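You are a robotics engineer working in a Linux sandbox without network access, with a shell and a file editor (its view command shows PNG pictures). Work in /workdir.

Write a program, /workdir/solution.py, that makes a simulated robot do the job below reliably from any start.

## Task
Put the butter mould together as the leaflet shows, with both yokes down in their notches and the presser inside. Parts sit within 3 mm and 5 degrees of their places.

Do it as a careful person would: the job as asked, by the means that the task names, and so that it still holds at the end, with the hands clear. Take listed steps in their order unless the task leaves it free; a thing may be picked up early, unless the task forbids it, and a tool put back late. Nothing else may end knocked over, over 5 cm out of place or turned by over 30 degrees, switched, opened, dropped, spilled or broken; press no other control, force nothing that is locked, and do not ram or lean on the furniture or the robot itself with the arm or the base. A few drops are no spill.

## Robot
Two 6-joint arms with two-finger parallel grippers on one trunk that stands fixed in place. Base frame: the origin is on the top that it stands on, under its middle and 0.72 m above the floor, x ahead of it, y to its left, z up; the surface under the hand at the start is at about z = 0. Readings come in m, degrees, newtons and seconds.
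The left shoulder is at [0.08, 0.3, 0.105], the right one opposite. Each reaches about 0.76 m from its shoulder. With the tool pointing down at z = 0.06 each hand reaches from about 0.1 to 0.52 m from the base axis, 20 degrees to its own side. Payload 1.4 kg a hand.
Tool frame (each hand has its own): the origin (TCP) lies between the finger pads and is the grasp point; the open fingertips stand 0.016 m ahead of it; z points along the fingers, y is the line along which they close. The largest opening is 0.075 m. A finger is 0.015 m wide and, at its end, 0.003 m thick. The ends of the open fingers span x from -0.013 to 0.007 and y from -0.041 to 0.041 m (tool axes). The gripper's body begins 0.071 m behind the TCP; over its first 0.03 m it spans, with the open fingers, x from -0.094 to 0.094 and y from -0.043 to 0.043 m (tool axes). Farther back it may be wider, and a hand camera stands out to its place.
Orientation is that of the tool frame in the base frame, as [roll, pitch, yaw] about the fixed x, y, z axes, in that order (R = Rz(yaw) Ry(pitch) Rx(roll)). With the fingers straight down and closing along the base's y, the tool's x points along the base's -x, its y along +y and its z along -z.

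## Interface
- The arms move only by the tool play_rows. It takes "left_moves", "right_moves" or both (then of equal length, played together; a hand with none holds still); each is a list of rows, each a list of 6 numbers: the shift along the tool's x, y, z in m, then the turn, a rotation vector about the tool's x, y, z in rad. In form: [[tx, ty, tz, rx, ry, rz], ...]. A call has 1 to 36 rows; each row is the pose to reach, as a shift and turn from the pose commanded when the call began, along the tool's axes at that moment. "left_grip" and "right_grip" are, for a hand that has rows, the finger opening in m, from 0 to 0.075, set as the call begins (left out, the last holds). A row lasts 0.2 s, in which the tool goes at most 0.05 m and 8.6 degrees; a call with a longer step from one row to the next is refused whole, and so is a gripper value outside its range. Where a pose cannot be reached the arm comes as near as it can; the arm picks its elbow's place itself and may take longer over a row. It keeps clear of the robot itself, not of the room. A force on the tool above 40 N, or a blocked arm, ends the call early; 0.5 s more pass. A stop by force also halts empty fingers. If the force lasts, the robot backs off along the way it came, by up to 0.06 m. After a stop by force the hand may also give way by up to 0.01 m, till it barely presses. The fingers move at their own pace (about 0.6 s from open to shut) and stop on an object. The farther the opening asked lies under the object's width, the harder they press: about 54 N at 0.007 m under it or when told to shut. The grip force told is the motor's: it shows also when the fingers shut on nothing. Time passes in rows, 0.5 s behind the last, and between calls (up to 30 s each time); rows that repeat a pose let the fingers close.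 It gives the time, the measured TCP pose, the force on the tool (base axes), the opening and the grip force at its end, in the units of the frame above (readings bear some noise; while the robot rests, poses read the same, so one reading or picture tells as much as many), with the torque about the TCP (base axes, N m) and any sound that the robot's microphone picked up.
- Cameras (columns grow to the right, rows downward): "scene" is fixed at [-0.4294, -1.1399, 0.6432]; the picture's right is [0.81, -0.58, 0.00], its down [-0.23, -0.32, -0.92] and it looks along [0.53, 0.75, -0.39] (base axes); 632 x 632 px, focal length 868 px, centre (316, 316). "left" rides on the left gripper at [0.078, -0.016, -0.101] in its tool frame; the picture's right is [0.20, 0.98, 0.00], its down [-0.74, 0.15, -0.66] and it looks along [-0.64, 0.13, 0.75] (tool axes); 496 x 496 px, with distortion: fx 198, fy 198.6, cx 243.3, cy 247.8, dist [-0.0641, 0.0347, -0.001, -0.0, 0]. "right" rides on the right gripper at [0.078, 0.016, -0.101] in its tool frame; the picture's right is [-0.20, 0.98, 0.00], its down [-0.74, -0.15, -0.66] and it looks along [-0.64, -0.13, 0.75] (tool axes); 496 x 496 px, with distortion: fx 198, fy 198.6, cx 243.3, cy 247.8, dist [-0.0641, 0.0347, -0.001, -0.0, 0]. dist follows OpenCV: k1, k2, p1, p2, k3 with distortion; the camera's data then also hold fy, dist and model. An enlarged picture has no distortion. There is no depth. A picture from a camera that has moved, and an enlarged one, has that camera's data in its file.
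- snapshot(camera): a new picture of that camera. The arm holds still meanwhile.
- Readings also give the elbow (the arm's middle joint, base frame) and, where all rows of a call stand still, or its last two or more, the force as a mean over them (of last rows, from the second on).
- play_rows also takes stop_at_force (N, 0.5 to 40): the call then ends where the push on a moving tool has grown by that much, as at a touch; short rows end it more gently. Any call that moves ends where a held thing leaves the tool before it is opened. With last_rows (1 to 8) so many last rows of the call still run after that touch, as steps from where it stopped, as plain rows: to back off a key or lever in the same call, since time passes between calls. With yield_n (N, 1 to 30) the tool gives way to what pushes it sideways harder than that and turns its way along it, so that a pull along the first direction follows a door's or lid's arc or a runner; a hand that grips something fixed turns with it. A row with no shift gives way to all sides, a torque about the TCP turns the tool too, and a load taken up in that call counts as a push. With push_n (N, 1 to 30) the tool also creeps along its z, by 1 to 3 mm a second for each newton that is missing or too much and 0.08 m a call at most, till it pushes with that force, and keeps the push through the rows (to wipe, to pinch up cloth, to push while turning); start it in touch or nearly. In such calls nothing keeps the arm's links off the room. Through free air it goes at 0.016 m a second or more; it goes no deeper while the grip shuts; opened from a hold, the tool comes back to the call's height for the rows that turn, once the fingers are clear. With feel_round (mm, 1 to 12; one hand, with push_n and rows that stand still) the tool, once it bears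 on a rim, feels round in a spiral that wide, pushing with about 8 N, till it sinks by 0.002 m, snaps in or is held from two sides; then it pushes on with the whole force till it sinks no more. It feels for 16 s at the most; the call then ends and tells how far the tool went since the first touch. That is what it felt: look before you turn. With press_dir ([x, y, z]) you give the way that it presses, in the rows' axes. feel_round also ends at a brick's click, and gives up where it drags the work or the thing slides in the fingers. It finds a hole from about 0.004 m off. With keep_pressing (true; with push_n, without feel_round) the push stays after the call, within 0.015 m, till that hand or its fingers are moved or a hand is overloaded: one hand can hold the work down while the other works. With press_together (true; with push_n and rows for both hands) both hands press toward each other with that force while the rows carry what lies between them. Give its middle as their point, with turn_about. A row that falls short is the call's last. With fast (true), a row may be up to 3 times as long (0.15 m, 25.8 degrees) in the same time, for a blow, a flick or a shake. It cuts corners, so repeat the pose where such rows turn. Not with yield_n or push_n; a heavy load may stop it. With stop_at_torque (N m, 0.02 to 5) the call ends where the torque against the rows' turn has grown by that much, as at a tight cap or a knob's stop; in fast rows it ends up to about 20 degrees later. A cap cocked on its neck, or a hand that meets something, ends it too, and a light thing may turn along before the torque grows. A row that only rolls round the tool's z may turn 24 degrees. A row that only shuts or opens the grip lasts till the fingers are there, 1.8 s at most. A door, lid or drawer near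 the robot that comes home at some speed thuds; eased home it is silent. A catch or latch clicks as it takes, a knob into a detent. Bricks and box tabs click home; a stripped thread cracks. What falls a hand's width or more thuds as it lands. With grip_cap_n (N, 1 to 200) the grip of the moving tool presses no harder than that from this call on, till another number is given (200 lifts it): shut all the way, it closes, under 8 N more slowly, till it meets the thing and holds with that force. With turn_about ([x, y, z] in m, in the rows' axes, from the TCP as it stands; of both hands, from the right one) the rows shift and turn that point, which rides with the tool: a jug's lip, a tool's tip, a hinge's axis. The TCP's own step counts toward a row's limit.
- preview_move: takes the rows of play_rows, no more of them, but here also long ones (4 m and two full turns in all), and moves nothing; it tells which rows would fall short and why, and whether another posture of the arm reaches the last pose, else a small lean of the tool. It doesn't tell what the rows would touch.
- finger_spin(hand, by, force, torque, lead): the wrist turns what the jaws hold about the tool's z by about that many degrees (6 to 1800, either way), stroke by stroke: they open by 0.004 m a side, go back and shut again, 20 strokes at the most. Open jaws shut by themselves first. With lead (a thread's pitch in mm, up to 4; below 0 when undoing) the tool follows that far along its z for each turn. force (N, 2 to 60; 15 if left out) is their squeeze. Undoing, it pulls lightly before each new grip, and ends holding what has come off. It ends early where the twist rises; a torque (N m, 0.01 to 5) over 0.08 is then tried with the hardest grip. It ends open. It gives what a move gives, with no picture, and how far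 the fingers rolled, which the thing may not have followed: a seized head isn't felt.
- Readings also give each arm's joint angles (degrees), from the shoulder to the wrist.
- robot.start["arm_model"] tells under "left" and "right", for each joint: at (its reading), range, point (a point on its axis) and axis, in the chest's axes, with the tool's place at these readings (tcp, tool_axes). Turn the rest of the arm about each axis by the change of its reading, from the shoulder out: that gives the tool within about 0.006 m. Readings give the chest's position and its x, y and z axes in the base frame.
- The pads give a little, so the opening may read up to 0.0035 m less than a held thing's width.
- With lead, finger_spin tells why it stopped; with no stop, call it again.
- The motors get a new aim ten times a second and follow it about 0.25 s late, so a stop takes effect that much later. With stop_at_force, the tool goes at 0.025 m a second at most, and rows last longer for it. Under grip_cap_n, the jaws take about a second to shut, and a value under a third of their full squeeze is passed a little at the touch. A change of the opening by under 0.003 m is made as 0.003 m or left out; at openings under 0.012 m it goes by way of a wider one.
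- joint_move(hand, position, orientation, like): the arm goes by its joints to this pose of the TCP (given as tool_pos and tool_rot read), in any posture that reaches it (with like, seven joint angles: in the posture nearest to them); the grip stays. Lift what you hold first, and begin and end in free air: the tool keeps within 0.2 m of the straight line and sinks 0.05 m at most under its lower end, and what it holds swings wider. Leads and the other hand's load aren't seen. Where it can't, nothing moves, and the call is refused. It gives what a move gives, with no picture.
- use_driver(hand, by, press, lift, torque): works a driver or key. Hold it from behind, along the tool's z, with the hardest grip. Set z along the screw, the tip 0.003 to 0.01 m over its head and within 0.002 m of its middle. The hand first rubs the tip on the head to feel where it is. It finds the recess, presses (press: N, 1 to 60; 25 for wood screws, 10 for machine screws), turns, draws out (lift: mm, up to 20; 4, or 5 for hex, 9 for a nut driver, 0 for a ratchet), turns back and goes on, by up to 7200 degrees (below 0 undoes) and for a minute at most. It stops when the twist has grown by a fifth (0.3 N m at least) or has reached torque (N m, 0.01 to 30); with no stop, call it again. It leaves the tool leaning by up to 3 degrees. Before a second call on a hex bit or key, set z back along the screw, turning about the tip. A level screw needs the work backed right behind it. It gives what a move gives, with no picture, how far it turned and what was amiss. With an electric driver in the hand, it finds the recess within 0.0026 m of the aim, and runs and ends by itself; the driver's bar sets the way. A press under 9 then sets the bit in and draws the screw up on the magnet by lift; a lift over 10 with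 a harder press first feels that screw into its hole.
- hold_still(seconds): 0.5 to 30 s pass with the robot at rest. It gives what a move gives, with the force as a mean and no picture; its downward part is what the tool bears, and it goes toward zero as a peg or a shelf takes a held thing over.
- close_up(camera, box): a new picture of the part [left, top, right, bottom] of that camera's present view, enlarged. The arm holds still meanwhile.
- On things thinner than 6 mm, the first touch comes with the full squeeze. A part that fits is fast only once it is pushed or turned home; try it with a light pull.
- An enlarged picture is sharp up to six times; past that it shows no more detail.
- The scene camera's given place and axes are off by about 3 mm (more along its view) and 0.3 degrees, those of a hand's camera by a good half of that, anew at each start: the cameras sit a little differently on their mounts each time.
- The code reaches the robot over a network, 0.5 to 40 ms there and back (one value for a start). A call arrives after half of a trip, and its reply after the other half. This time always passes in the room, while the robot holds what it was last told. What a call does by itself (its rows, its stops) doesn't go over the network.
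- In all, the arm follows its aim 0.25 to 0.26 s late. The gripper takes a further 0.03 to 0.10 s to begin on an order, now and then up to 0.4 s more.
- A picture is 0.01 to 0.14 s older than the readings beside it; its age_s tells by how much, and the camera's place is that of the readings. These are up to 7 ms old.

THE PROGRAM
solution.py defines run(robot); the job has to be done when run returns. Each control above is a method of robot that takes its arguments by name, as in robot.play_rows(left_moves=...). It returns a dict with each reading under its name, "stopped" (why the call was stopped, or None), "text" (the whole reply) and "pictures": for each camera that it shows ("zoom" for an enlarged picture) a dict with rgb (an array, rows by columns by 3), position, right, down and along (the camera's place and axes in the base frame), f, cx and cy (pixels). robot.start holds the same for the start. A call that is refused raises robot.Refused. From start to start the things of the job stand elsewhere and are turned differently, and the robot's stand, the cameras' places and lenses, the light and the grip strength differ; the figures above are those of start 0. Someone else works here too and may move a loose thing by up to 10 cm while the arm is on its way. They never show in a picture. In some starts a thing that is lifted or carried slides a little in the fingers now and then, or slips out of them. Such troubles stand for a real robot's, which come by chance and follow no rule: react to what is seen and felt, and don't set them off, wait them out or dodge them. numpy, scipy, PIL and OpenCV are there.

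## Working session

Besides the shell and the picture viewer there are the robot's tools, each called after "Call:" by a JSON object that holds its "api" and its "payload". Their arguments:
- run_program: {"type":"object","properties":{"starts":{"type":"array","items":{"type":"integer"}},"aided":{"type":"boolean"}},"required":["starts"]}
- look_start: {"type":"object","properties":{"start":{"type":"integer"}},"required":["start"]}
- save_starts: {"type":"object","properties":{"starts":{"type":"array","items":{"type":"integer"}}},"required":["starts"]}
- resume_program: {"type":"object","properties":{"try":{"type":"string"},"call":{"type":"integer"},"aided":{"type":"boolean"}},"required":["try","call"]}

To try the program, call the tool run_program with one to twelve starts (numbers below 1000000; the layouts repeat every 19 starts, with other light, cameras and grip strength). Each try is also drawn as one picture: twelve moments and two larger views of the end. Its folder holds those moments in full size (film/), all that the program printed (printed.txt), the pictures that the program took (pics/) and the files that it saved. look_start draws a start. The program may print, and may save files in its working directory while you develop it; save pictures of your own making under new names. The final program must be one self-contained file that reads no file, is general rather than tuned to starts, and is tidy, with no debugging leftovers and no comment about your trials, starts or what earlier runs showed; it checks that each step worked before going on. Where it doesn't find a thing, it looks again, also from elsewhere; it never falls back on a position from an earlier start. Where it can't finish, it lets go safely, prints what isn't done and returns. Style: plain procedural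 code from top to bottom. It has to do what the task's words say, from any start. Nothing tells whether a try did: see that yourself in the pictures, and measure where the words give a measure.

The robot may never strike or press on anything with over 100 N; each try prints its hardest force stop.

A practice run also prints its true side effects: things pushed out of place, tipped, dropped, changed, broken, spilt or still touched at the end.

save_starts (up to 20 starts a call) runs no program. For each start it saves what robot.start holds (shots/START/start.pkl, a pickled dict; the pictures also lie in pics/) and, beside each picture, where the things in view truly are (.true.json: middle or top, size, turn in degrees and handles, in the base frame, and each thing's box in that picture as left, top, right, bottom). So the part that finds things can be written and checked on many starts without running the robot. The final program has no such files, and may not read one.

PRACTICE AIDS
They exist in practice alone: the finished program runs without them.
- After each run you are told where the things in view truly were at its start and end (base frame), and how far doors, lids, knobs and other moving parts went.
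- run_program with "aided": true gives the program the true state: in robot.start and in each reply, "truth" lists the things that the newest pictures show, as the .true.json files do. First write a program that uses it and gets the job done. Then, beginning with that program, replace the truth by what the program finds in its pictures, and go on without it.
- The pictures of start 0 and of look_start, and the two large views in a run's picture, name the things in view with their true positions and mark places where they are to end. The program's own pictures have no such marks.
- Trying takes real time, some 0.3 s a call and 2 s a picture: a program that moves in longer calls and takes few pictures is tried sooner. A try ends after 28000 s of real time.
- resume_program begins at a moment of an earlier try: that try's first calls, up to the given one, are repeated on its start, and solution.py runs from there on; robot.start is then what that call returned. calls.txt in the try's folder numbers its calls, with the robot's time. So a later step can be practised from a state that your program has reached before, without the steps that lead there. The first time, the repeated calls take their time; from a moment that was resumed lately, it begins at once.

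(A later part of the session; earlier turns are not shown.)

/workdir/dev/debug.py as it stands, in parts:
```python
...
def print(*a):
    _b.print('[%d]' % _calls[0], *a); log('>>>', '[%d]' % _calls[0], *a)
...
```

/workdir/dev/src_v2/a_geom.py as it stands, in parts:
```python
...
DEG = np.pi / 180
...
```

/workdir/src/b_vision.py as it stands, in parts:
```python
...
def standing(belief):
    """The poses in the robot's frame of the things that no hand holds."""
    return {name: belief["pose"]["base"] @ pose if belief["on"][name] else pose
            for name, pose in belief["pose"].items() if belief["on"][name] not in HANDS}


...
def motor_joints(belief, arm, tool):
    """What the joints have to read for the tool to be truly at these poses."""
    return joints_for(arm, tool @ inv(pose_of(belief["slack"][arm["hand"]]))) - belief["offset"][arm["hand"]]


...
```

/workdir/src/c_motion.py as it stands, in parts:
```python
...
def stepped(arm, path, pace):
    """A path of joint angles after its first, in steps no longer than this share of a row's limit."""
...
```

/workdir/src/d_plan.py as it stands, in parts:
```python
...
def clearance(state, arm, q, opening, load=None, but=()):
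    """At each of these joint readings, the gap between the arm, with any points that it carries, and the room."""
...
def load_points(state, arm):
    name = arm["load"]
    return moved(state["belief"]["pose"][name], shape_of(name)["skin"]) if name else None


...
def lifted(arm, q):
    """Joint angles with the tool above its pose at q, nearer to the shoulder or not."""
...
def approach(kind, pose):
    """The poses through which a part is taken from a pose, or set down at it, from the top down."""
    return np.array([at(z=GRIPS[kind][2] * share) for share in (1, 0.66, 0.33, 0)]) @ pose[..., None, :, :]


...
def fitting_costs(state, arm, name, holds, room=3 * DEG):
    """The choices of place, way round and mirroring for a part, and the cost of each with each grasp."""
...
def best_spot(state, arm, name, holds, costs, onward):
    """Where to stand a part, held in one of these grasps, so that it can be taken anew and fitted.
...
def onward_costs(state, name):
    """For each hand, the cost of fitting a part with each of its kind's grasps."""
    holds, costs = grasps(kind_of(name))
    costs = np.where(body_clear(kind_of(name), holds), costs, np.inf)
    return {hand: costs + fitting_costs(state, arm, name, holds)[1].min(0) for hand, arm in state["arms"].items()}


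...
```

View /workdir/dev/a.png

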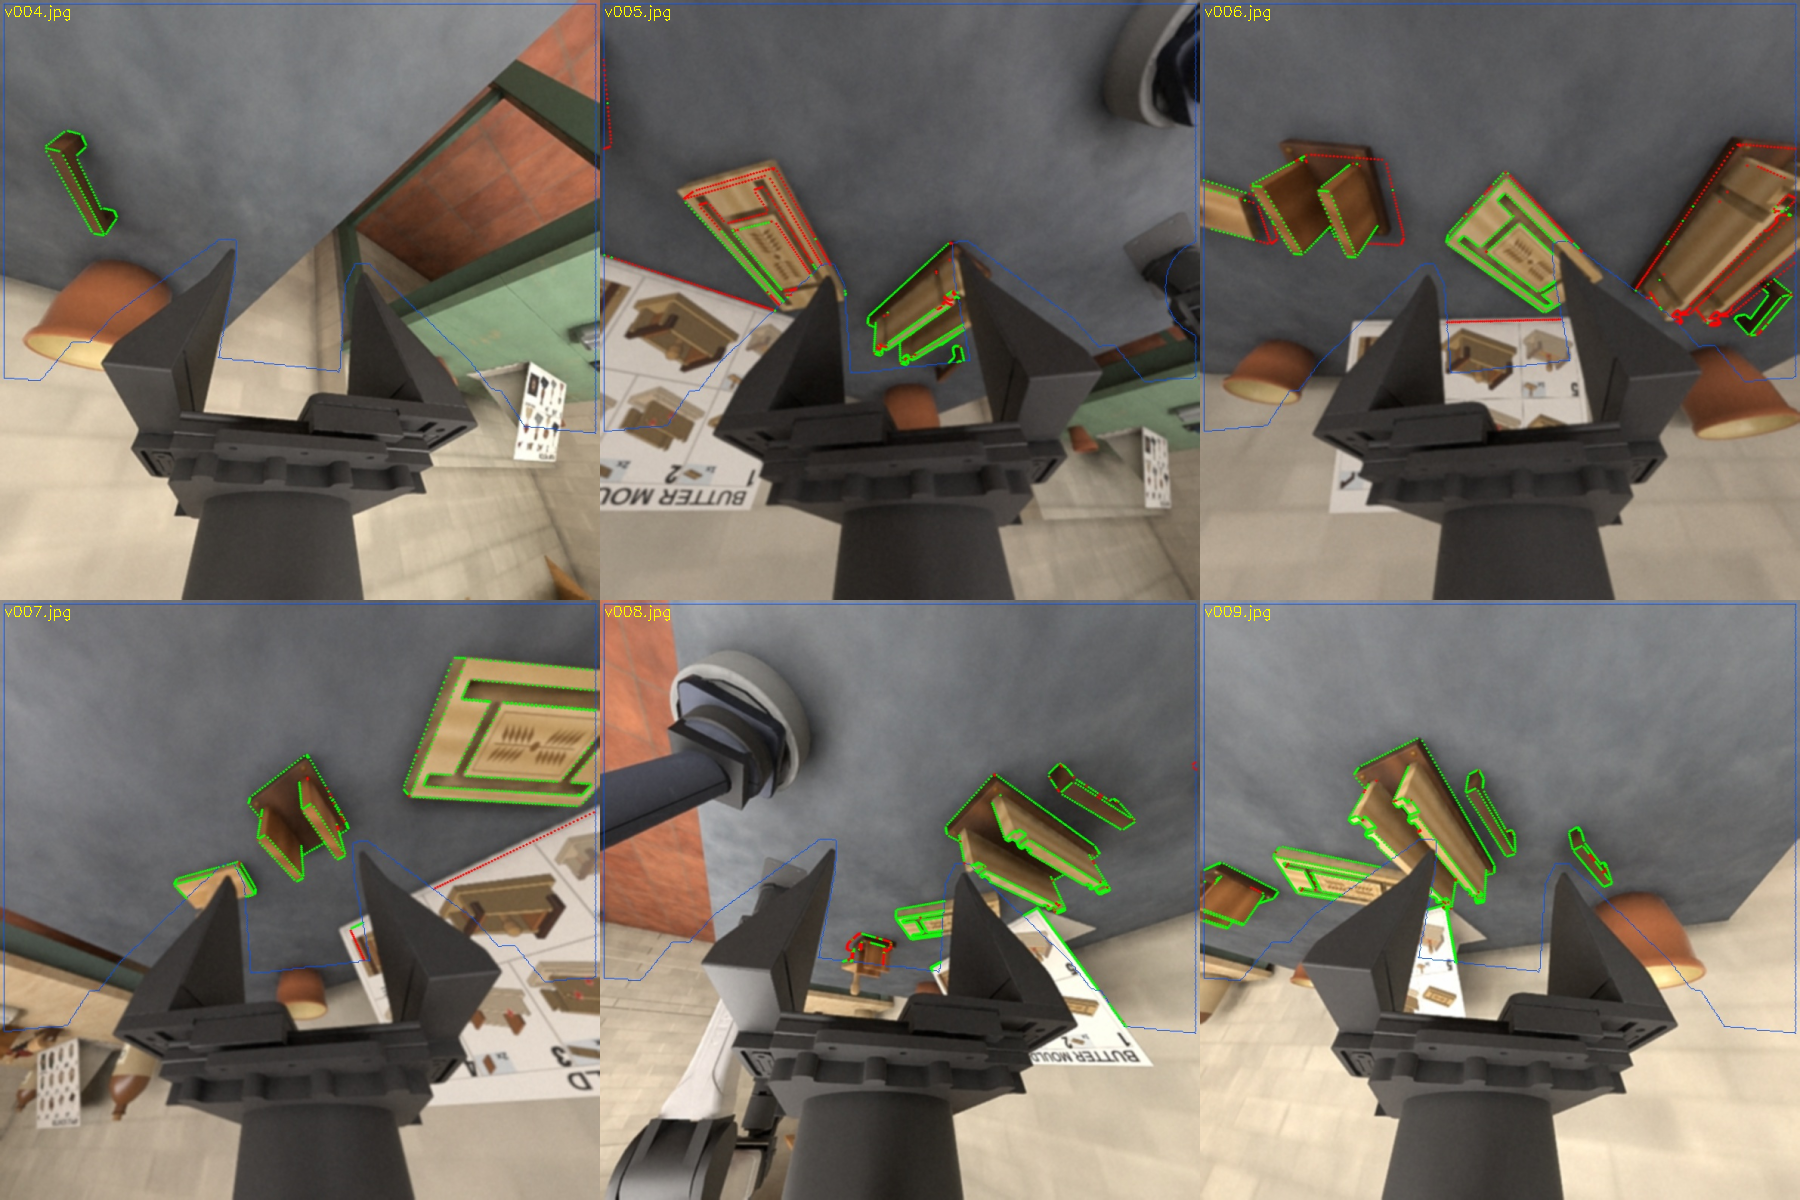

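```bash
cd /workdir && awk '/^ fit end/{p=1} /TAKE yoke/{p=0} p' runs/018_start6/log.txt | sed 's/yoke[12]\[[^]]*\]//g' | cut -c1-150 | head -100
```

```text
 fit end 1 call 128 right (1, 1) hold [-0.3  0.2 54.3]
  look 43 c130 right base:326/0.54 end1:53/0.85   ERR   presser[-12   0   0]
  look 44 c131 scene base:303/0.95 end1:57/0.88   ERR  presser[-12   0   0]
      hover [-3.9  6.3 86.7] [ 0.1 -0.4 45. ] F [0.3, -0.4, 0.5]
      led [ 1.1  2.6 52.4] [ 0.6 -0.1  0.2] F [-0.6, 0.3, 0.8]
  look 45 c135 right base:215/0.85 end1:38/0.74   ERR  side2-tilt6  presser[-12  -1   0]
  look 46 c136 scene base:201/0.96 end1:39/0.69   ERR  side2-tilt6 presser[-12  -1   0]
      leans -0.6 5.8
      led [-1.7 -0.5 51.9] [-0.2 -0.  -0.2] F [-3.2, -0.2, -2.6]
  look 47 c138 right base:254/0.93 end1:39/0.67   ERR side1-tilt6   presser[-12  -1   0]
  look 48 c139 scene base:239/0.95 end1:35/0.74   ERR side1-tilt6   presser[-13   0   0]
      leans 5.6 -0.1
      led [-1.1 -1.1 52.2] [-0.3  0.3 -0.3] F [-4.4, -1.1, -2.1]
  look 49 c141 right base:254/0.91 end1:37/0.73   ERR side1-tilt6  presser[-12  -1   0]
  look 50 c142 scene base:242/0.94 end1:43/0.81   ERR side1-tilt6 end1[-2  0  1]   presser[-12   0   0]
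      leans 5.4 0.2
      led [ 2.5 -0.9 52.5] [-0.3  0.2 -0.1] F [-3.8, -0.4, -2.0]
  look 51 c144 right base:212/0.86 end1:40/0.70   ERR side1-tilt6  side2-tilt4  presser[-12   0   0]
  look 52 c145 scene base:256/0.92 side2:79/0.49 end1:45/0.80   ERR side1-tilt6  side2-tilt4  presser[-12   0   0]
      leans 5.2 3.6
      led [ 3.5 -0.3 51.4] [-0.2 -0.  -0.3] F [-3.3, -1.4, -2.2]
  look 53 c147 right base:213/0.85 end1:42/0.71   ERR side1-tilt5  side2-tilt6  presser[-12   0   0]
  look 54 c148 scene base:230/0.94 end1:45/0.84   ERR side1-tilt5  side2-tilt6  presser[-13   0   0]
      leans 4.9 5.4
      led [ 2.8 -0.7 53.2] [-0.3  0.2 -0.4] F [-3.2, -1.4, -1.5]
  look 55 c150 right base:212/0.83 end1:40/0.70   ERR side1-tilt5  side2-tilt4  presser[-12   0   0]
  look 56 c151 scene base:253/0.94 side2:107/0.59 end1:37/0.73   ERR side1-tilt5  side2-tilt3  presser[-12   0   0]
      leans 4.4 4.3
      led [ 2.9 -0.5 52.3] [-0.3 -0.  -0.1] F [-4.2, -0.4, -1.4]
  look 57 c153 right base:213/0.83 end1:39/0.69   ERR  side2-tilt6 presser[-12   0   0]
  look 58 c154 scene base:212/0.95 end1:28/0.71   ERR  side2-tilt6 presser[-13   1   0]
      leans -0.7 5.5
      end [ 3.4 -0.7 52. ] [-0.4  0.1  0.2] F 
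  base moved [0.1 0.4] 0.1 q [ 11.   4. 101.  65.   5.  51.]
>>> [154] Setback: end 1 has not found both housings
 fit end 1 call 156 right (-1, 1) hold [-0.  -0.4 53.1]
  look 59 c158 right base:184/0.98 end1:53/0.70   ERR  side2-tilt5 presser[-13   1   0]
  look 60 c159 scene base:258/0.95 end1:17/0.88   ERR  side2-tilt5 presser[-13   1   0]
      hover [-4.7  4.9 85.9] [-0.4 -0.1 44.9] F [-1.3, -0.2, -0.1]
      led [ 0.9  1.9 55.3] [ 0.3 -0.5 -0.3] F [2.1, 1.0, 1.1]
  look 61 c163 right base:255/0.89 end1:41/0.73   ERR side1-tilt2  presser[-13   0   0]
  look 62 c164 scene base:244/0.94 end1:28/0.79   ERR side1-tilt2   presser[-13   1   0]
      leans 1.7 0.0
      led [-1.  -1.7 52.1] [-0.5 -0.2  0.1] F [-4.6, -1.4, -3.0]
  look 63 c166 right base:251/0.89 end1:39/0.72   ERR   presser[-11  -1   0]
  look 64 c167 scene base:220/0.94 end1:27/0.56   ERR   presser[-13   1   0]
      leans -0.5 0.4
      led [ 1.1  2.1 30.6] [0.5 0.1 0.6] F [-1.0, -0.6, 1.2]
      led [1.  2.7 8.7] [0.3 0.  0.5] F [-0.3, 0.0, 2.2]
      led [0.6 2.2 1.8] [ 0.  -0.2  0.5] F [0.0, 0.0, 1.8]
      led [0.1 3.2 0.5] [ 0.4 -0.7  0.3] F [3.3, 0.9, 8.6]
  look 65 c173 right base:196/0.75   ERR  presser[-12   0   0]
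  look 66 c174 scene base:161/0.88 side1:47/0.55   ERR   presser[-13   1   0]
      end [-0.1  0.5  0.8] [ 0.2 -0.7  0.1] F 
  base moved [-0.2  0.3] 0.1 q [ 11.   5. 111.  54.   6.  51.]
  look 67 c178 right base:259/0.80   ERR   presser[-13   1   0]
  look 68 c179 scene base:211/0.90   ERR   presser[-13   1   0]
TAKE end 2 right call 179 [ 0.  0. 54.] [ 0.3  0.  -1. ]
  look 69 c181 right base:102/0.93 end1:16/0.50   ERR   presser[-12  -1   0]
  look 70 c185 right base:76/0.87   ERR   presser[-12  -1   0]
  look 71 c190 right base:91/0.90 end2:56/0.95   ERR  end2[-7  0  0]  presser[-12  -1   0]
 fit end 2 call 192 right (1, 1) hold [ 0.5  0.1 53.8]
  look 72 c194 right base:197/0.51 end2:56/0.73   ERR   presser[-13   0   0]
  look 73 c195 scene base:359/0.79 end1:50/0.56 end2:58/0.74   ERR  presser[-13   0   0]
  look 74 c198 right base:188/0.45 end2:56/0.82   ERR  presser[-13   0   0]
      hover [-4.4  5.3 85.6] [ 0.5  0.3 45. ] F [-0.3, 0.0, -0.4]
      led [ 0.9 -2.1 53.2] [ 0.   0.2 -0.4] F [3.5, 1.4, 1.4]
  look 75 c202 right base:237/0.97 end1:56/0.59 end2:40/0.38   ERR side1-tilt6  end2[ 1 -1  5]  presser[-12  -1   0]
  look 76 c203 scene base:339/0.94 end1:68/0.59 end2:55/0.44   ERR side1-tilt6  end2[ 1 -1  5]  presser[-13   0   0]
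      leans 5.5 0.3
      led [-2.5 -0.3 49.6] [-0.1  0.4 -0.3] F [-0.7, 0.0, -0.6]
  look 77 c205 right base:233/0.96 end2:36/0.33   ERR  end2[ 1 -1  6]  presser[-12   0   0]
  look 78 c206 scene base:309/0.92 end1:50/0.58 end2:44/0.43   ERR  end2[ 1 -1  6]  presser[-13   0   0]
      leans 0.9 0.4
      led [-3.1 -0.3 51.2] [-0.1  0.4 -0.3] F [2.0, 1.0, 0.7]
  look 79 c208 right base:233/0.94 end2:36/0.31   ERR  end2[1 0 6]  presser[-13   0   0]
  look 80 c209 scene base:343/0.84 end1:50/0.58 end2:45/0.40   ERR  end2[ 2 -1  6]  presser[-13   0   0]
      leans 0.1 1.0
      led [-3.7 -1.6 23. ] [-0.5  0.4 -0.5] F [2.0, 1.4, 1.4]
      led [-4.4 -1.4  6.9] [ 0.3  0.1 -0.6] F [2.2, 0.5, 7.8]
      led [-4.  -2.   5.8] [ 0.2 -0.4 -0.7] F [3.3, 0.7, 12.0]
  look 81 c214 right base:136/0.85   ERR  side2-tilt4 end2[ 2 -1  5]  presser[-13   0   0]
  look 82 c215 scene base:337/0.86 end1:54/0.52   ERR  side2-tilt4 end2[ 2 -1  5]  presser[-13   0   0]
      end [-2.6 -0.8  7.5] [ 0.5 -0.5 -0.7] F 
  base moved [-0.4 -0. ] 0.2 q [26. 22. 87. 58. 15. 65.]
>>> [215] Setback: end 2 did not go home
 fit end 2 call 217 right (1, 1) hold [ 0.7  0.  53.4]
  look 83 c219 right base:170/0.58 side2:138/0.30 end2:56/0.54   ERR  end2[ 0 -2  5]  presser[-12   0   0]
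  look 84 c220 scene base:349/0.85 side2:199/0.20 end1:53/0.42 end2:61/0.61   ERR  end2[ 0 -4  3]  presser[-12   0   0]
  look 85 c222 right base:169/0.49 side2:131/0.31 end2:56/0.62   ERR  end2[ 2 -2  4]  presser[-13   0   0]
      hover [-3.6  6.6 88.9] [-0.1 -0.3 45.1] F [1.6, 1.0, 1.6]
      led [-0.1 -0.3 52.8] [ 0.1  0.3 -0.4] F [5.4, 1.2, 1.1]
  look 86 c225 right base:239/0.97 end2:39/0.38   ERR side1-tilt3  end2[ 1 -1  3]  presser[-12   0   0]
  look 87 c226 scene base:326/0.92 end1:50/0.50 end2:49/0.59   ERR side1-tilt3  end2[ 1 -2  3]  presser[-13   0   0]
      leans 2.7 0.2
      led [-2.  -1.2 48.1] [-0.4  0.4 -0.4] F [-3.0, -1.6, -2.0]
  look 88 c228 right base:230/0.93 end2:36/0.39   ERR  end2[ 2 -1  3]  presser[-12   0   0]
  look 89 c229 scene base:359/0.90 end1:48/0.46 end2:47/0.70   ERR  end2[ 2 -2  3]  presser[-13   0   0]
      leans -0.2 0.7
      led [-1.4 -1.6 23.5] [-0.7  0.2 -0.3] F [2.4, 1.1, 3.1]
```

```bash
cd /workdir && tail -22 runs/018_start8/log.txt | head -16 | cut -c1-150; cat > dev/t_route.py <<'E'
exec(open('dev/lib.py').read())
st=pickle.load(open('runs/018_start8/st223.pkl','rb')); arm=st['arms']['left']; name=arm['load']
print(np.degrees(arm['q']))
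choices,costs=fitting_costs(st,arm,name,inv(st['belief']['pose'][name])[None],DEG); print(costs.T, arm['tried'])
c,_,spot=best_spot(st,arm,name,inv(st['belief']['pose'][name])[None],[0],onward_costs(st,name)); print(c,spot[:3,3],np.degrees(np.arctan2(spot[1,0],spot[0,0])))
goal=motor_joints(st['belief'],arm,(approach('yoke',spot)@inv(st['belief']['pose'][name]))[1]); print(np.degrees(goal))
load=load_points(st,arm)
def gaps(a,b): return clearance(st,arm,np.vstack([a,stepped(arm,[a,b],.35)]),arm['width'],load)
for end in (arm['q'],goal):
    for via in lifted(arm,end): print(np.degrees(via).round(),(gaps(end,via)*1e3).round())
print((gaps(arm['q'],goal)*1e3).round())
for n,p in standing(st['belief']).items(): print(n,(p[:3,3]*1e3).round())
E
python3 dev/t_route.py
```

```text
  look 67 c207 scene base:244/0.53  
TAKE yoke 2 left call 207 [ 0.  0. 44.] [-0.  0. -1.]
  look 68 c211 left base:91/1.00   ERR yoke2[-8 -4  0]
  look 69 c214 left base:57/0.98   ERR yoke2[-8 -4  0]
  look 70 c221 left base:90/0.98 yoke2:66/0.82   ERR yoke2[-10   0   1]
STAND yoke 2 call 223
>>> [223] Setback: the left arm has no clear way
STAND yoke 2 call 223
>>> [223] Setback: the left arm has no clear way
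STAND yoke 2 call 223
>>> [223] Setback: the left arm has no clear way
STAND yoke 2 call 223
>>> [223] Setback: the left arm has no clear way
STAND yoke 2 call 223
>>> [223] Setback: the left arm has no clear way
STAND yoke 2 call 223
[-74.88 -23.83 118.19  81.88   1.97  72.58]
[[inf inf inf inf]] []
1.0951002586515224 [0.18 0.03 0.  ] 80.0
[-72.59  13.9  101.16  60.64   1.16  28.88]
[-75. -24. 118.  82.   2.  73.] [30. 30.]
[-75. -22. 110.  85.   2.  73.] [30. 30. 30. 30.]
[-79. -31. 115.  85.   2.  69.] [30. 26. 24. 24.]
[-75. -20. 102.  85.   2.  73.] [30. 30. 29. 27. 26. 25.]
[-79. -28. 106.  85.   2.  69.] [30. 27. 24. 22. 21. 21.]
[-89. -37. 109.  85.   1.  59.] [30. 23. 17. 15. 15. 20. 27. 37.]
[-75. -16.  89.  85.   2.  73.] [30. 30. 28. 26. 25. 24. 22. 20. 19. 18.]
[-79. -24.  93.  85.   2.  69.] [30. 28. 26. 24. 22. 21. 19. 17. 16.]
[-89. -32.  97.  85.   1.  59.] [30. 25. 20. 15. 12. 10. 10. 12. 15. 19. 24.]
[-75.  -9.  70.  85.   2.  73.] [30. 30. 28. 25. 24. 22. 20. 18. 18. 15. 13. 12. 12. 11.  9.  7.]
[-79. -16.  75.  85.   2.  69.] [30. 29. 27. 24. 22. 20. 19. 17. 14. 12. 10.  9.  8.  7.  6.]
[-89. -24.  78.  85.   1.  59.] [30. 26. 22. 18. 14. 11.  8.  5.  4.  3.  1. -1. -2.  0.  4.]
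[-73.  14. 101.  61.   1.  29.] [26. 26.]
[-73.  13.  95.  67.   1.  29.] [26. 40. 40.]
[-73.   4. 105.  66.   1.  28.] [26. 35. 39. 36. 32.]
[-73.  13.  89.  74.   1.  29.] [26. 40. 40. 40. 39.]
[-73.   4.  99.  73.   1.  28.] [26. 39. 39. 39. 36. 32.]
[-74.  -7. 109.  73.   1.  28.] [26. 37. 38. 33. 28. 23. 18. 13.]
[-73.  14.  78.  84.   1.  29.] [26. 40. 40. 40. 40. 40. 39. 39.]
[-73.   5.  89.  82.   1.  28.] [26. 39. 39. 39. 39. 38. 35. 32.]
[-74.  -6. 100.  82.   1.  28.] [26. 39. 39. 37. 33. 30. 26. 22. 17. 13.]
[-73.  18.  61.  85.   1.  29.] [26. 39. 41. 41. 41. 41. 41. 40. 40. 40. 40. 39.]
[-73.   8.  73.  85.   1.  28.] [26. 40. 39. 39. 39. 39. 39. 40. 39. 38. 38.]
[-74.  -3.  85.  85.   1.  28.] [26. 39. 38. 39. 38. 37. 34. 31. 28. 24. 21.]
[30. 31. 29. 25. 22. 16. 10.  3.  5. 10. 14. 18. 23. 28. 33. 38. 34. 26.]
base [ 321. -139.    0.]
side rack [343.  99.   0.]
side 1 [ 289. -156.   12.]
side 2 [ 353. -122.   12.]
end rack [ 334. -352.    0.]
end 1 [ 349. -192.   12.]
end 2 [293. -86.  12.]
leaflet [567. -82.   0.]
presser [ 338. -535.    0.]
yoke 1 [ 358. -208.   57.]
```

```bash
cd /workdir; ls; wc -l src/*.py dev/*.py; ls runs | tail -30
```

```text
__pycache__
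dev
pics
runs
shots
solution.py
src
start0
   253 src/a_geom.py
   513 src/b_vision.py
   175 src/c_motion.py
   293 src/d_plan.py
    64 src/e_job.py
   296 src/f_steps.py
    58 dev/arm_err.py
     8 dev/crop.py
   130 dev/debug.py
    51 dev/dims.py
    10 dev/ed.py
    30 dev/kin0.py
    27 dev/lib.py
     9 dev/m.py
     9 dev/mont.py
     8 dev/overlay.py
    35 dev/reach.py
    21 dev/rect.py
    12 dev/t1.py
    26 dev/t2.py
    17 dev/t_err.py
    15 dev/t_find.py
    16 dev/t_leaf.py
    10 dev/t_lock.py
    23 dev/t_lock2.py
    22 dev/t_own.py
     4 dev/t_plan.py
    17 dev/t_res.py
    12 dev/t_route.py
    11 dev/t_slack.py
    33 dev/tones.py
    76 dev/vis0.py
    15 dev/x_endtest.py
     6 dev/x_survey.py
  2305 total
003_start1
004_start1
004_start2
005_start1
005_start11
005_start12
005_start8
006_start1
007_start1
008_start0
008_start1
009_start1
010_start1
011_start2
011_start4
012_start2
013_start2
014_start2
015_start2
016_start2
017_start2
017_start3
017_start5
017_start6
018_start10
018_start11
018_start6
018_start7
018_start8
018_start9
```

```bash
cd /workdir; cat src/a_geom.py
```

```text
"""Put the butter mould together: two sides, two ends, two yokes, the presser.

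The parts are known shapes. Their edges are matched to the pictures, which
tells both where they are and how far the arms are from what they read. Each
part is then led into its place along a path on which the fit guides it.

Lengths are in metres and angles in radians, except that at() and the tables
of shapes and paths are in millimetres, and turn() and these tables in degrees.
"""
import copy
import itertools

import cv2
import numpy as np
from numpy.linalg import inv, norm
from scipy.ndimage import distance_transform_edt, gaussian_filter1d, maximum_filter1d
from scipy.spatial.transform import Rotation

MM = 1e-3
DEG = np.pi / 180
HANDS = ("left", "right")


class Setback(Exception):
    """A step did not work. The job goes on from how things then stand."""


# ---------------------------------------------------------------- geometry

def at(x=0, y=0, z=0):
    pose = np.eye(4)
    pose[:3, 3] = x * MM, y * MM, z * MM
    return pose


def spin(axis, angle):
    """Poses turned about axis 0, 1 or 2, one for each angle."""
    angle = np.asarray(angle, float)
    pose = np.tile(np.eye(4), angle.shape + (1, 1))
    a, b = (axis + 1) % 3, (axis + 2) % 3
    pose[..., a, a] = pose[..., b, b] = np.cos(angle)
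    pose[..., b, a] = np.sin(angle)
    pose[..., a, b] = -np.sin(angle)
    return pose


def turn(x=0, y=0, z=0):
    return spin(2, z * DEG) @ spin(1, y * DEG) @ spin(0, x * DEG)


def pose_of(twist):
    """The pose for a shift and a rotation vector."""
    pose = np.eye(4)
    pose[:3, :3] = Rotation.from_rotvec(twist[3:]).as_matrix()
    pose[:3, 3] = twist[:3]
    return pose


def levelled(pose, z):
    """A pose stood upright at this height."""
    return at(*pose[:2, 3] / MM, z / MM) @ spin(2, np.arctan2(pose[1, 0], pose[0, 0]))


def twist_of(pose):
    return np.concatenate([pose[..., :3, 3], Rotation.from_matrix(pose[..., :3, :3]).as_rotvec()], -1)


def moved(pose, points):
    return points @ np.swapaxes(pose[..., :3, :3], -1, -2) + pose[..., None, :3, 3]


def corners(box):
    return np.array(list(itertools.product(*box)))


def lattice(box, step):
    """Points on the faces of a box, no farther apart than step."""
    axes = [np.linspace(lo, hi, int(np.ceil((hi - lo) / step)) + 1) for lo, hi in box]
    points = corners(axes)
    return points[np.isclose(points[:, :, None], np.asarray(box)).any((1, 2))]


# -------------------------------------------------------------- kinematics

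JOINT_LOW = np.array([-115, -45, 20, -87, -75, -117]) * DEG
JOINT_HIGH = np.array([115, 105, 155, 87, 75, 117]) * DEG


def arm_frames(arm, q):
    """Frames of the upper arm, the forearm, the wrist and the tool at joint angles q."""
    shoulder = arm["foot"] @ spin(2, q[..., 0]) @ at(20) @ spin(1, q[..., 1])
    forearm = shoulder @ at(z=264) @ spin(1, q[..., 2])
    wrist = forearm @ at(-60, 0, 245) @ spin(1, q[..., 3]) @ at(z=74)
    return shoulder, forearm, wrist, wrist @ spin(0, q[..., 4]) @ spin(2, q[..., 5]) @ at(44, 0, 166)


def tool_at(arm, q):
    return arm_frames(arm, q)[3]


def joints_for(arm, tool):
    """Joint angles for tool poses, elbow up; NaN where a pose is out of reach."""
    wrist = inv(arm["foot"]) @ tool @ at(-44, 0, -166)
    x, y, z = (wrist[..., i, 3] for i in range(3))
    swing = np.arctan2(y, x)
    axes = spin(2, -swing) @ wrist
    pitch = np.arctan2(axes[..., 0, 2], axes[..., 2, 2]) % (2 * np.pi)
    out = np.hypot(x, y) - 0.020 - 0.074 * np.sin(pitch)
    up = z - 0.074 * np.cos(pitch)
    upper, fore = 0.264, np.hypot(0.245, 0.060)
    cosine = (out ** 2 + up ** 2 - upper ** 2 - fore ** 2) / (2 * upper * fore)
    bend = np.arccos(np.where(np.abs(cosine) < 1, cosine, np.nan))
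    shoulder = np.arctan2(out, up) - np.arctan2(fore * np.sin(bend), upper + fore * np.cos(bend))
    elbow = bend + np.arctan2(0.060, 0.245)
    return np.stack([swing, shoulder, elbow, pitch - shoulder - elbow,
                     -np.arcsin(np.clip(axes[..., 1, 2], -1, 1)),
                     np.arctan2(axes[..., 1, 0], axes[..., 1, 1])], -1)


def jacobian(arm, q, point=np.eye(4)):
    """Twist of a frame fixed to the tool, in its own axes, for each joint's turn."""
    here = inv(tool_at(arm, q) @ point)
    return twist_of(here @ tool_at(arm, q + 1e-5 * np.eye(6)) @ point).T / 1e-5


# ------------------------------------------------------------------ shapes
# A part's frame has its origin in the middle of its underside, x along its
# length and z up. A tone is the log brightness of a face that looks up, that
# of an upright face, and the log ratio of red to blue, all against the bench.

def span(middle, width):
    return [middle - width / 2, middle + width / 2]


def block(length, width, height):
    return [span(0, length), span(0, width), [0, height]]


def make_shape(tone, solid, cut=(), extra=()):
    """Boxes and edge samples of solid less cut; extra boxes only hide and obstruct."""
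    solid, cut, extra = (np.reshape(b, (-1, 3, 2)) * MM for b in (solid, cut, extra))
    grid = [np.unique(np.concatenate([solid, cut])[:, axis]) for axis in range(3)]
    cells = np.stack(np.meshgrid(*[(g[1:] + g[:-1]) / 2 for g in grid], indexing="ij"), -1)[..., None, :]
    in_solid, in_cut = (((cells > b[..., 0]) & (cells < b[..., 1])).all(-1).any(-1) for b in (solid, cut))
    full = in_solid & ~in_cut

    boxes, covered = [], ~full
    for low in np.argwhere(full):
        if not covered[tuple(low)]:
            high = low + 1
            for axis, step in enumerate(np.eye(3, dtype=int)):
                while high[axis] < full.shape[axis] and full[tuple(map(slice, low, high + step))].all():
                    high += step
            covered[tuple(map(slice, low, high))] = True
            boxes.append([[g[a], g[b]] for g, a, b in zip(grid, low, high)])

    points, along, outward, edge = [], [], [], []
    for a in range(3):
        b, c = (a + 1) % 3, (a + 2) % 3
        padded = np.pad(full, 1).transpose(a, b, c)
        for j, k in np.ndindex(len(grid[b]), len(grid[c])):
            start = 0
            for around, run in itertools.groupby(map(tuple, padded[:, j:j + 2, k:k + 2].reshape(-1, 4))):
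                stop = start + len(list(run))
                if sum(around) % 2:
                    first, last = grid[a][start - 1], grid[a][stop - 1]
                    count = max(min(7, int((last - first) / MM)), int((last - first) / (4 * MM)))
                    away = np.array([0, *(np.array(around) @ [[1, 1], [1, -1], [-1, 1], [-1, -1]])])
                    edge += [len(edge)] * count
                    for place in np.linspace(first, last, count + 2)[1:-1]:
                        points.append(np.roll([place, grid[b][j], grid[c][k]], a))
                        along.append(np.eye(3)[a])
                        outward.append(np.roll(away, a))
                start = stop
    boxes = np.concatenate([boxes, extra])
    return {"tone": tone, "boxes": boxes, "points": np.array(points), "along": np.array(along),
            "outward": np.array(outward, float), "edge": np.array(edge), "hull": np.concatenate([solid, extra]),
            "bounds": np.stack([boxes[..., 0].min(0), boxes[..., 1].max(0)], -1),
            "skin": np.vstack([lattice(box, 16 * MM) for box in np.concatenate([solid, extra])])}


BOTH = (1, -1)
SHAPES = {
    "base": make_shape((0.41, -0.10, 0.56), [block(204, 108, 22)],
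                       [[span(0, 184.8), span(36 * s, 12.8), [12, 22]] for s in BOTH]
                       + [[span(60 * s, 10.8), span(0, 72), [12, 22]] for s in BOTH]),
    "side": make_shape((0.39, -0.08, 0.60), [block(184, 12, 75)],
                       [[span(60 * s, 11), [-6, -2], [0, 75]] for s in BOTH]
                       + [[span(78 * s, 15), span(0, 12), [67, 75]] for s in BOTH]),
    "end": make_shape((0.04, -0.39, 0.94), [block(66.8, 10, 75)]),
    "yoke": make_shape((-0.19, -0.70, 0.58), [block(109, 14, 38)], [block(85, 14, 22)]),
    "presser": make_shape((0.25, -0.09, 0.68), [block(108, 58, 14)],
                          extra=[block(20, 20, 70), [span(0, 26), span(0, 26), [68, 100]]]),
    "side rack": make_shape((-0.70, -0.80, 0.63), [block(212, 86, 18)]),
    "end rack": make_shape((-0.62, -0.80, 0.63), [block(95, 80, 18)]),
    "leaflet": make_shape((0.75, 0.75, 0.10), [[span(0, 420), [0, 305], [0, 2]]]),
}
THINGS = ("base", "side rack", "end rack", "leaflet", "presser",
          "side 1", "side 2", "end 1", "end 2", "yoke 1", "yoke 2")
FIXED = ("side rack", "end rack", "leaflet")
IN_RACK = {"side rack": {"side 1": at(0, 28, 8), "side 2": at(0, -28, 8)},
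           "end rack": {"end 1": at(0, 26, 8), "end 2": at(0, -26, 8)}}
LEAFLET_LEAN = turn(x=60, z=-90)

# The places of the parts in the base's frame, in the leaflet's order. The
# sides' housings look inward.
SEATS = {
    "side": [turn(z=a) @ at(0, 36, 12) for a in (0, 180)],
    "end": [turn(z=a) @ at(0, 60, 12) for a in (90, 270)],
    "yoke": [turn(z=a) @ at(0, 78, 57) for a in (90, 270)],
    "presser": [at(z=22)],
}
# Turns that leave a part looking the same.
SAME = {"side": [turn()], "end": [turn(), turn(z=180)], "yoke": [turn(), turn(z=180)],
        "presser": [turn(), turn(z=180)]}


def kind_of(name):
    return name.rstrip(" 12")


def shape_of(name):
    return SHAPES[kind_of(name)]


# One finger in the tool's frame, from its inner face outward.
FINGER = np.array([[x, y, z] for x, thick, z in [(7, 4, 17), (-9, 4, 17), (20, 17, -55), (22, 17, -72),
                                                 (-44, 12, -42), (-70, 17, -68)]
                   for y in (0, thick)]) * MM

# The arm as balls (x, y, z, radius) in the frames that arm_frames() gives.
FINGER_BALLS = np.array([[x, radius, z, radius] for z, back, front, radius in
                         [(14, -7, 5, 2), (4, -13, 6, 2.6), (-6, -18, 7, 3.3), (-18, -25, 9, 4.2),
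                          (-30, -32, 10, 5), (-44, -40, 12, 6), (-58, -53, 14, 7)]
                         for x in np.linspace(back, front, int((front - back) / 14) + 2)]) * MM
LINK_BALLS = [np.array(balls) * MM for balls in (
    [[0, 0, z, 45] for z in (120, 155, 190, 225, 264)],
    [[-40, 0, 0, 50]] + [[-60, 0, z, 40] for z in (35, 70, 105, 140, 175, 210, 245)],
    [[0, 0, -35, 42], [0, 0, 0, 40], [-35, 0, 0, 40], [-65, 0, 0, 40]],
    [[x, y, -78, 14] for x in np.linspace(-82, 6, 5) for y in np.linspace(-43, 43, 5)]
    + [[-44, 0, z, 34] for z in (-105, -135)] + [[0, 0, -128, 16], [25, 0, -124, 16], [52, 0, -120, 18], [85, 0, -110, 30]])]


def fingers(opening):
    return [(FINGER + [0, opening / 2, 0]) * [1, s, 1] for s in BOTH]


def arm_balls(arm, q, opening):
    """Middles, at joint angles q, and radii of the balls that cover the arm."""
    jaws = [(FINGER_BALLS + [0, opening / 2, 0, 0]) * [1, s, 1, 1] for s in BOTH]
    links = LINK_BALLS[:3] + [np.vstack(LINK_BALLS[3:] + jaws)]
    middles = [moved(frame, balls[:, :3]) for frame, balls in zip(arm_frames(arm, q), links)]
    return np.concatenate(middles, -2), np.vstack(links)[:, 3]
```

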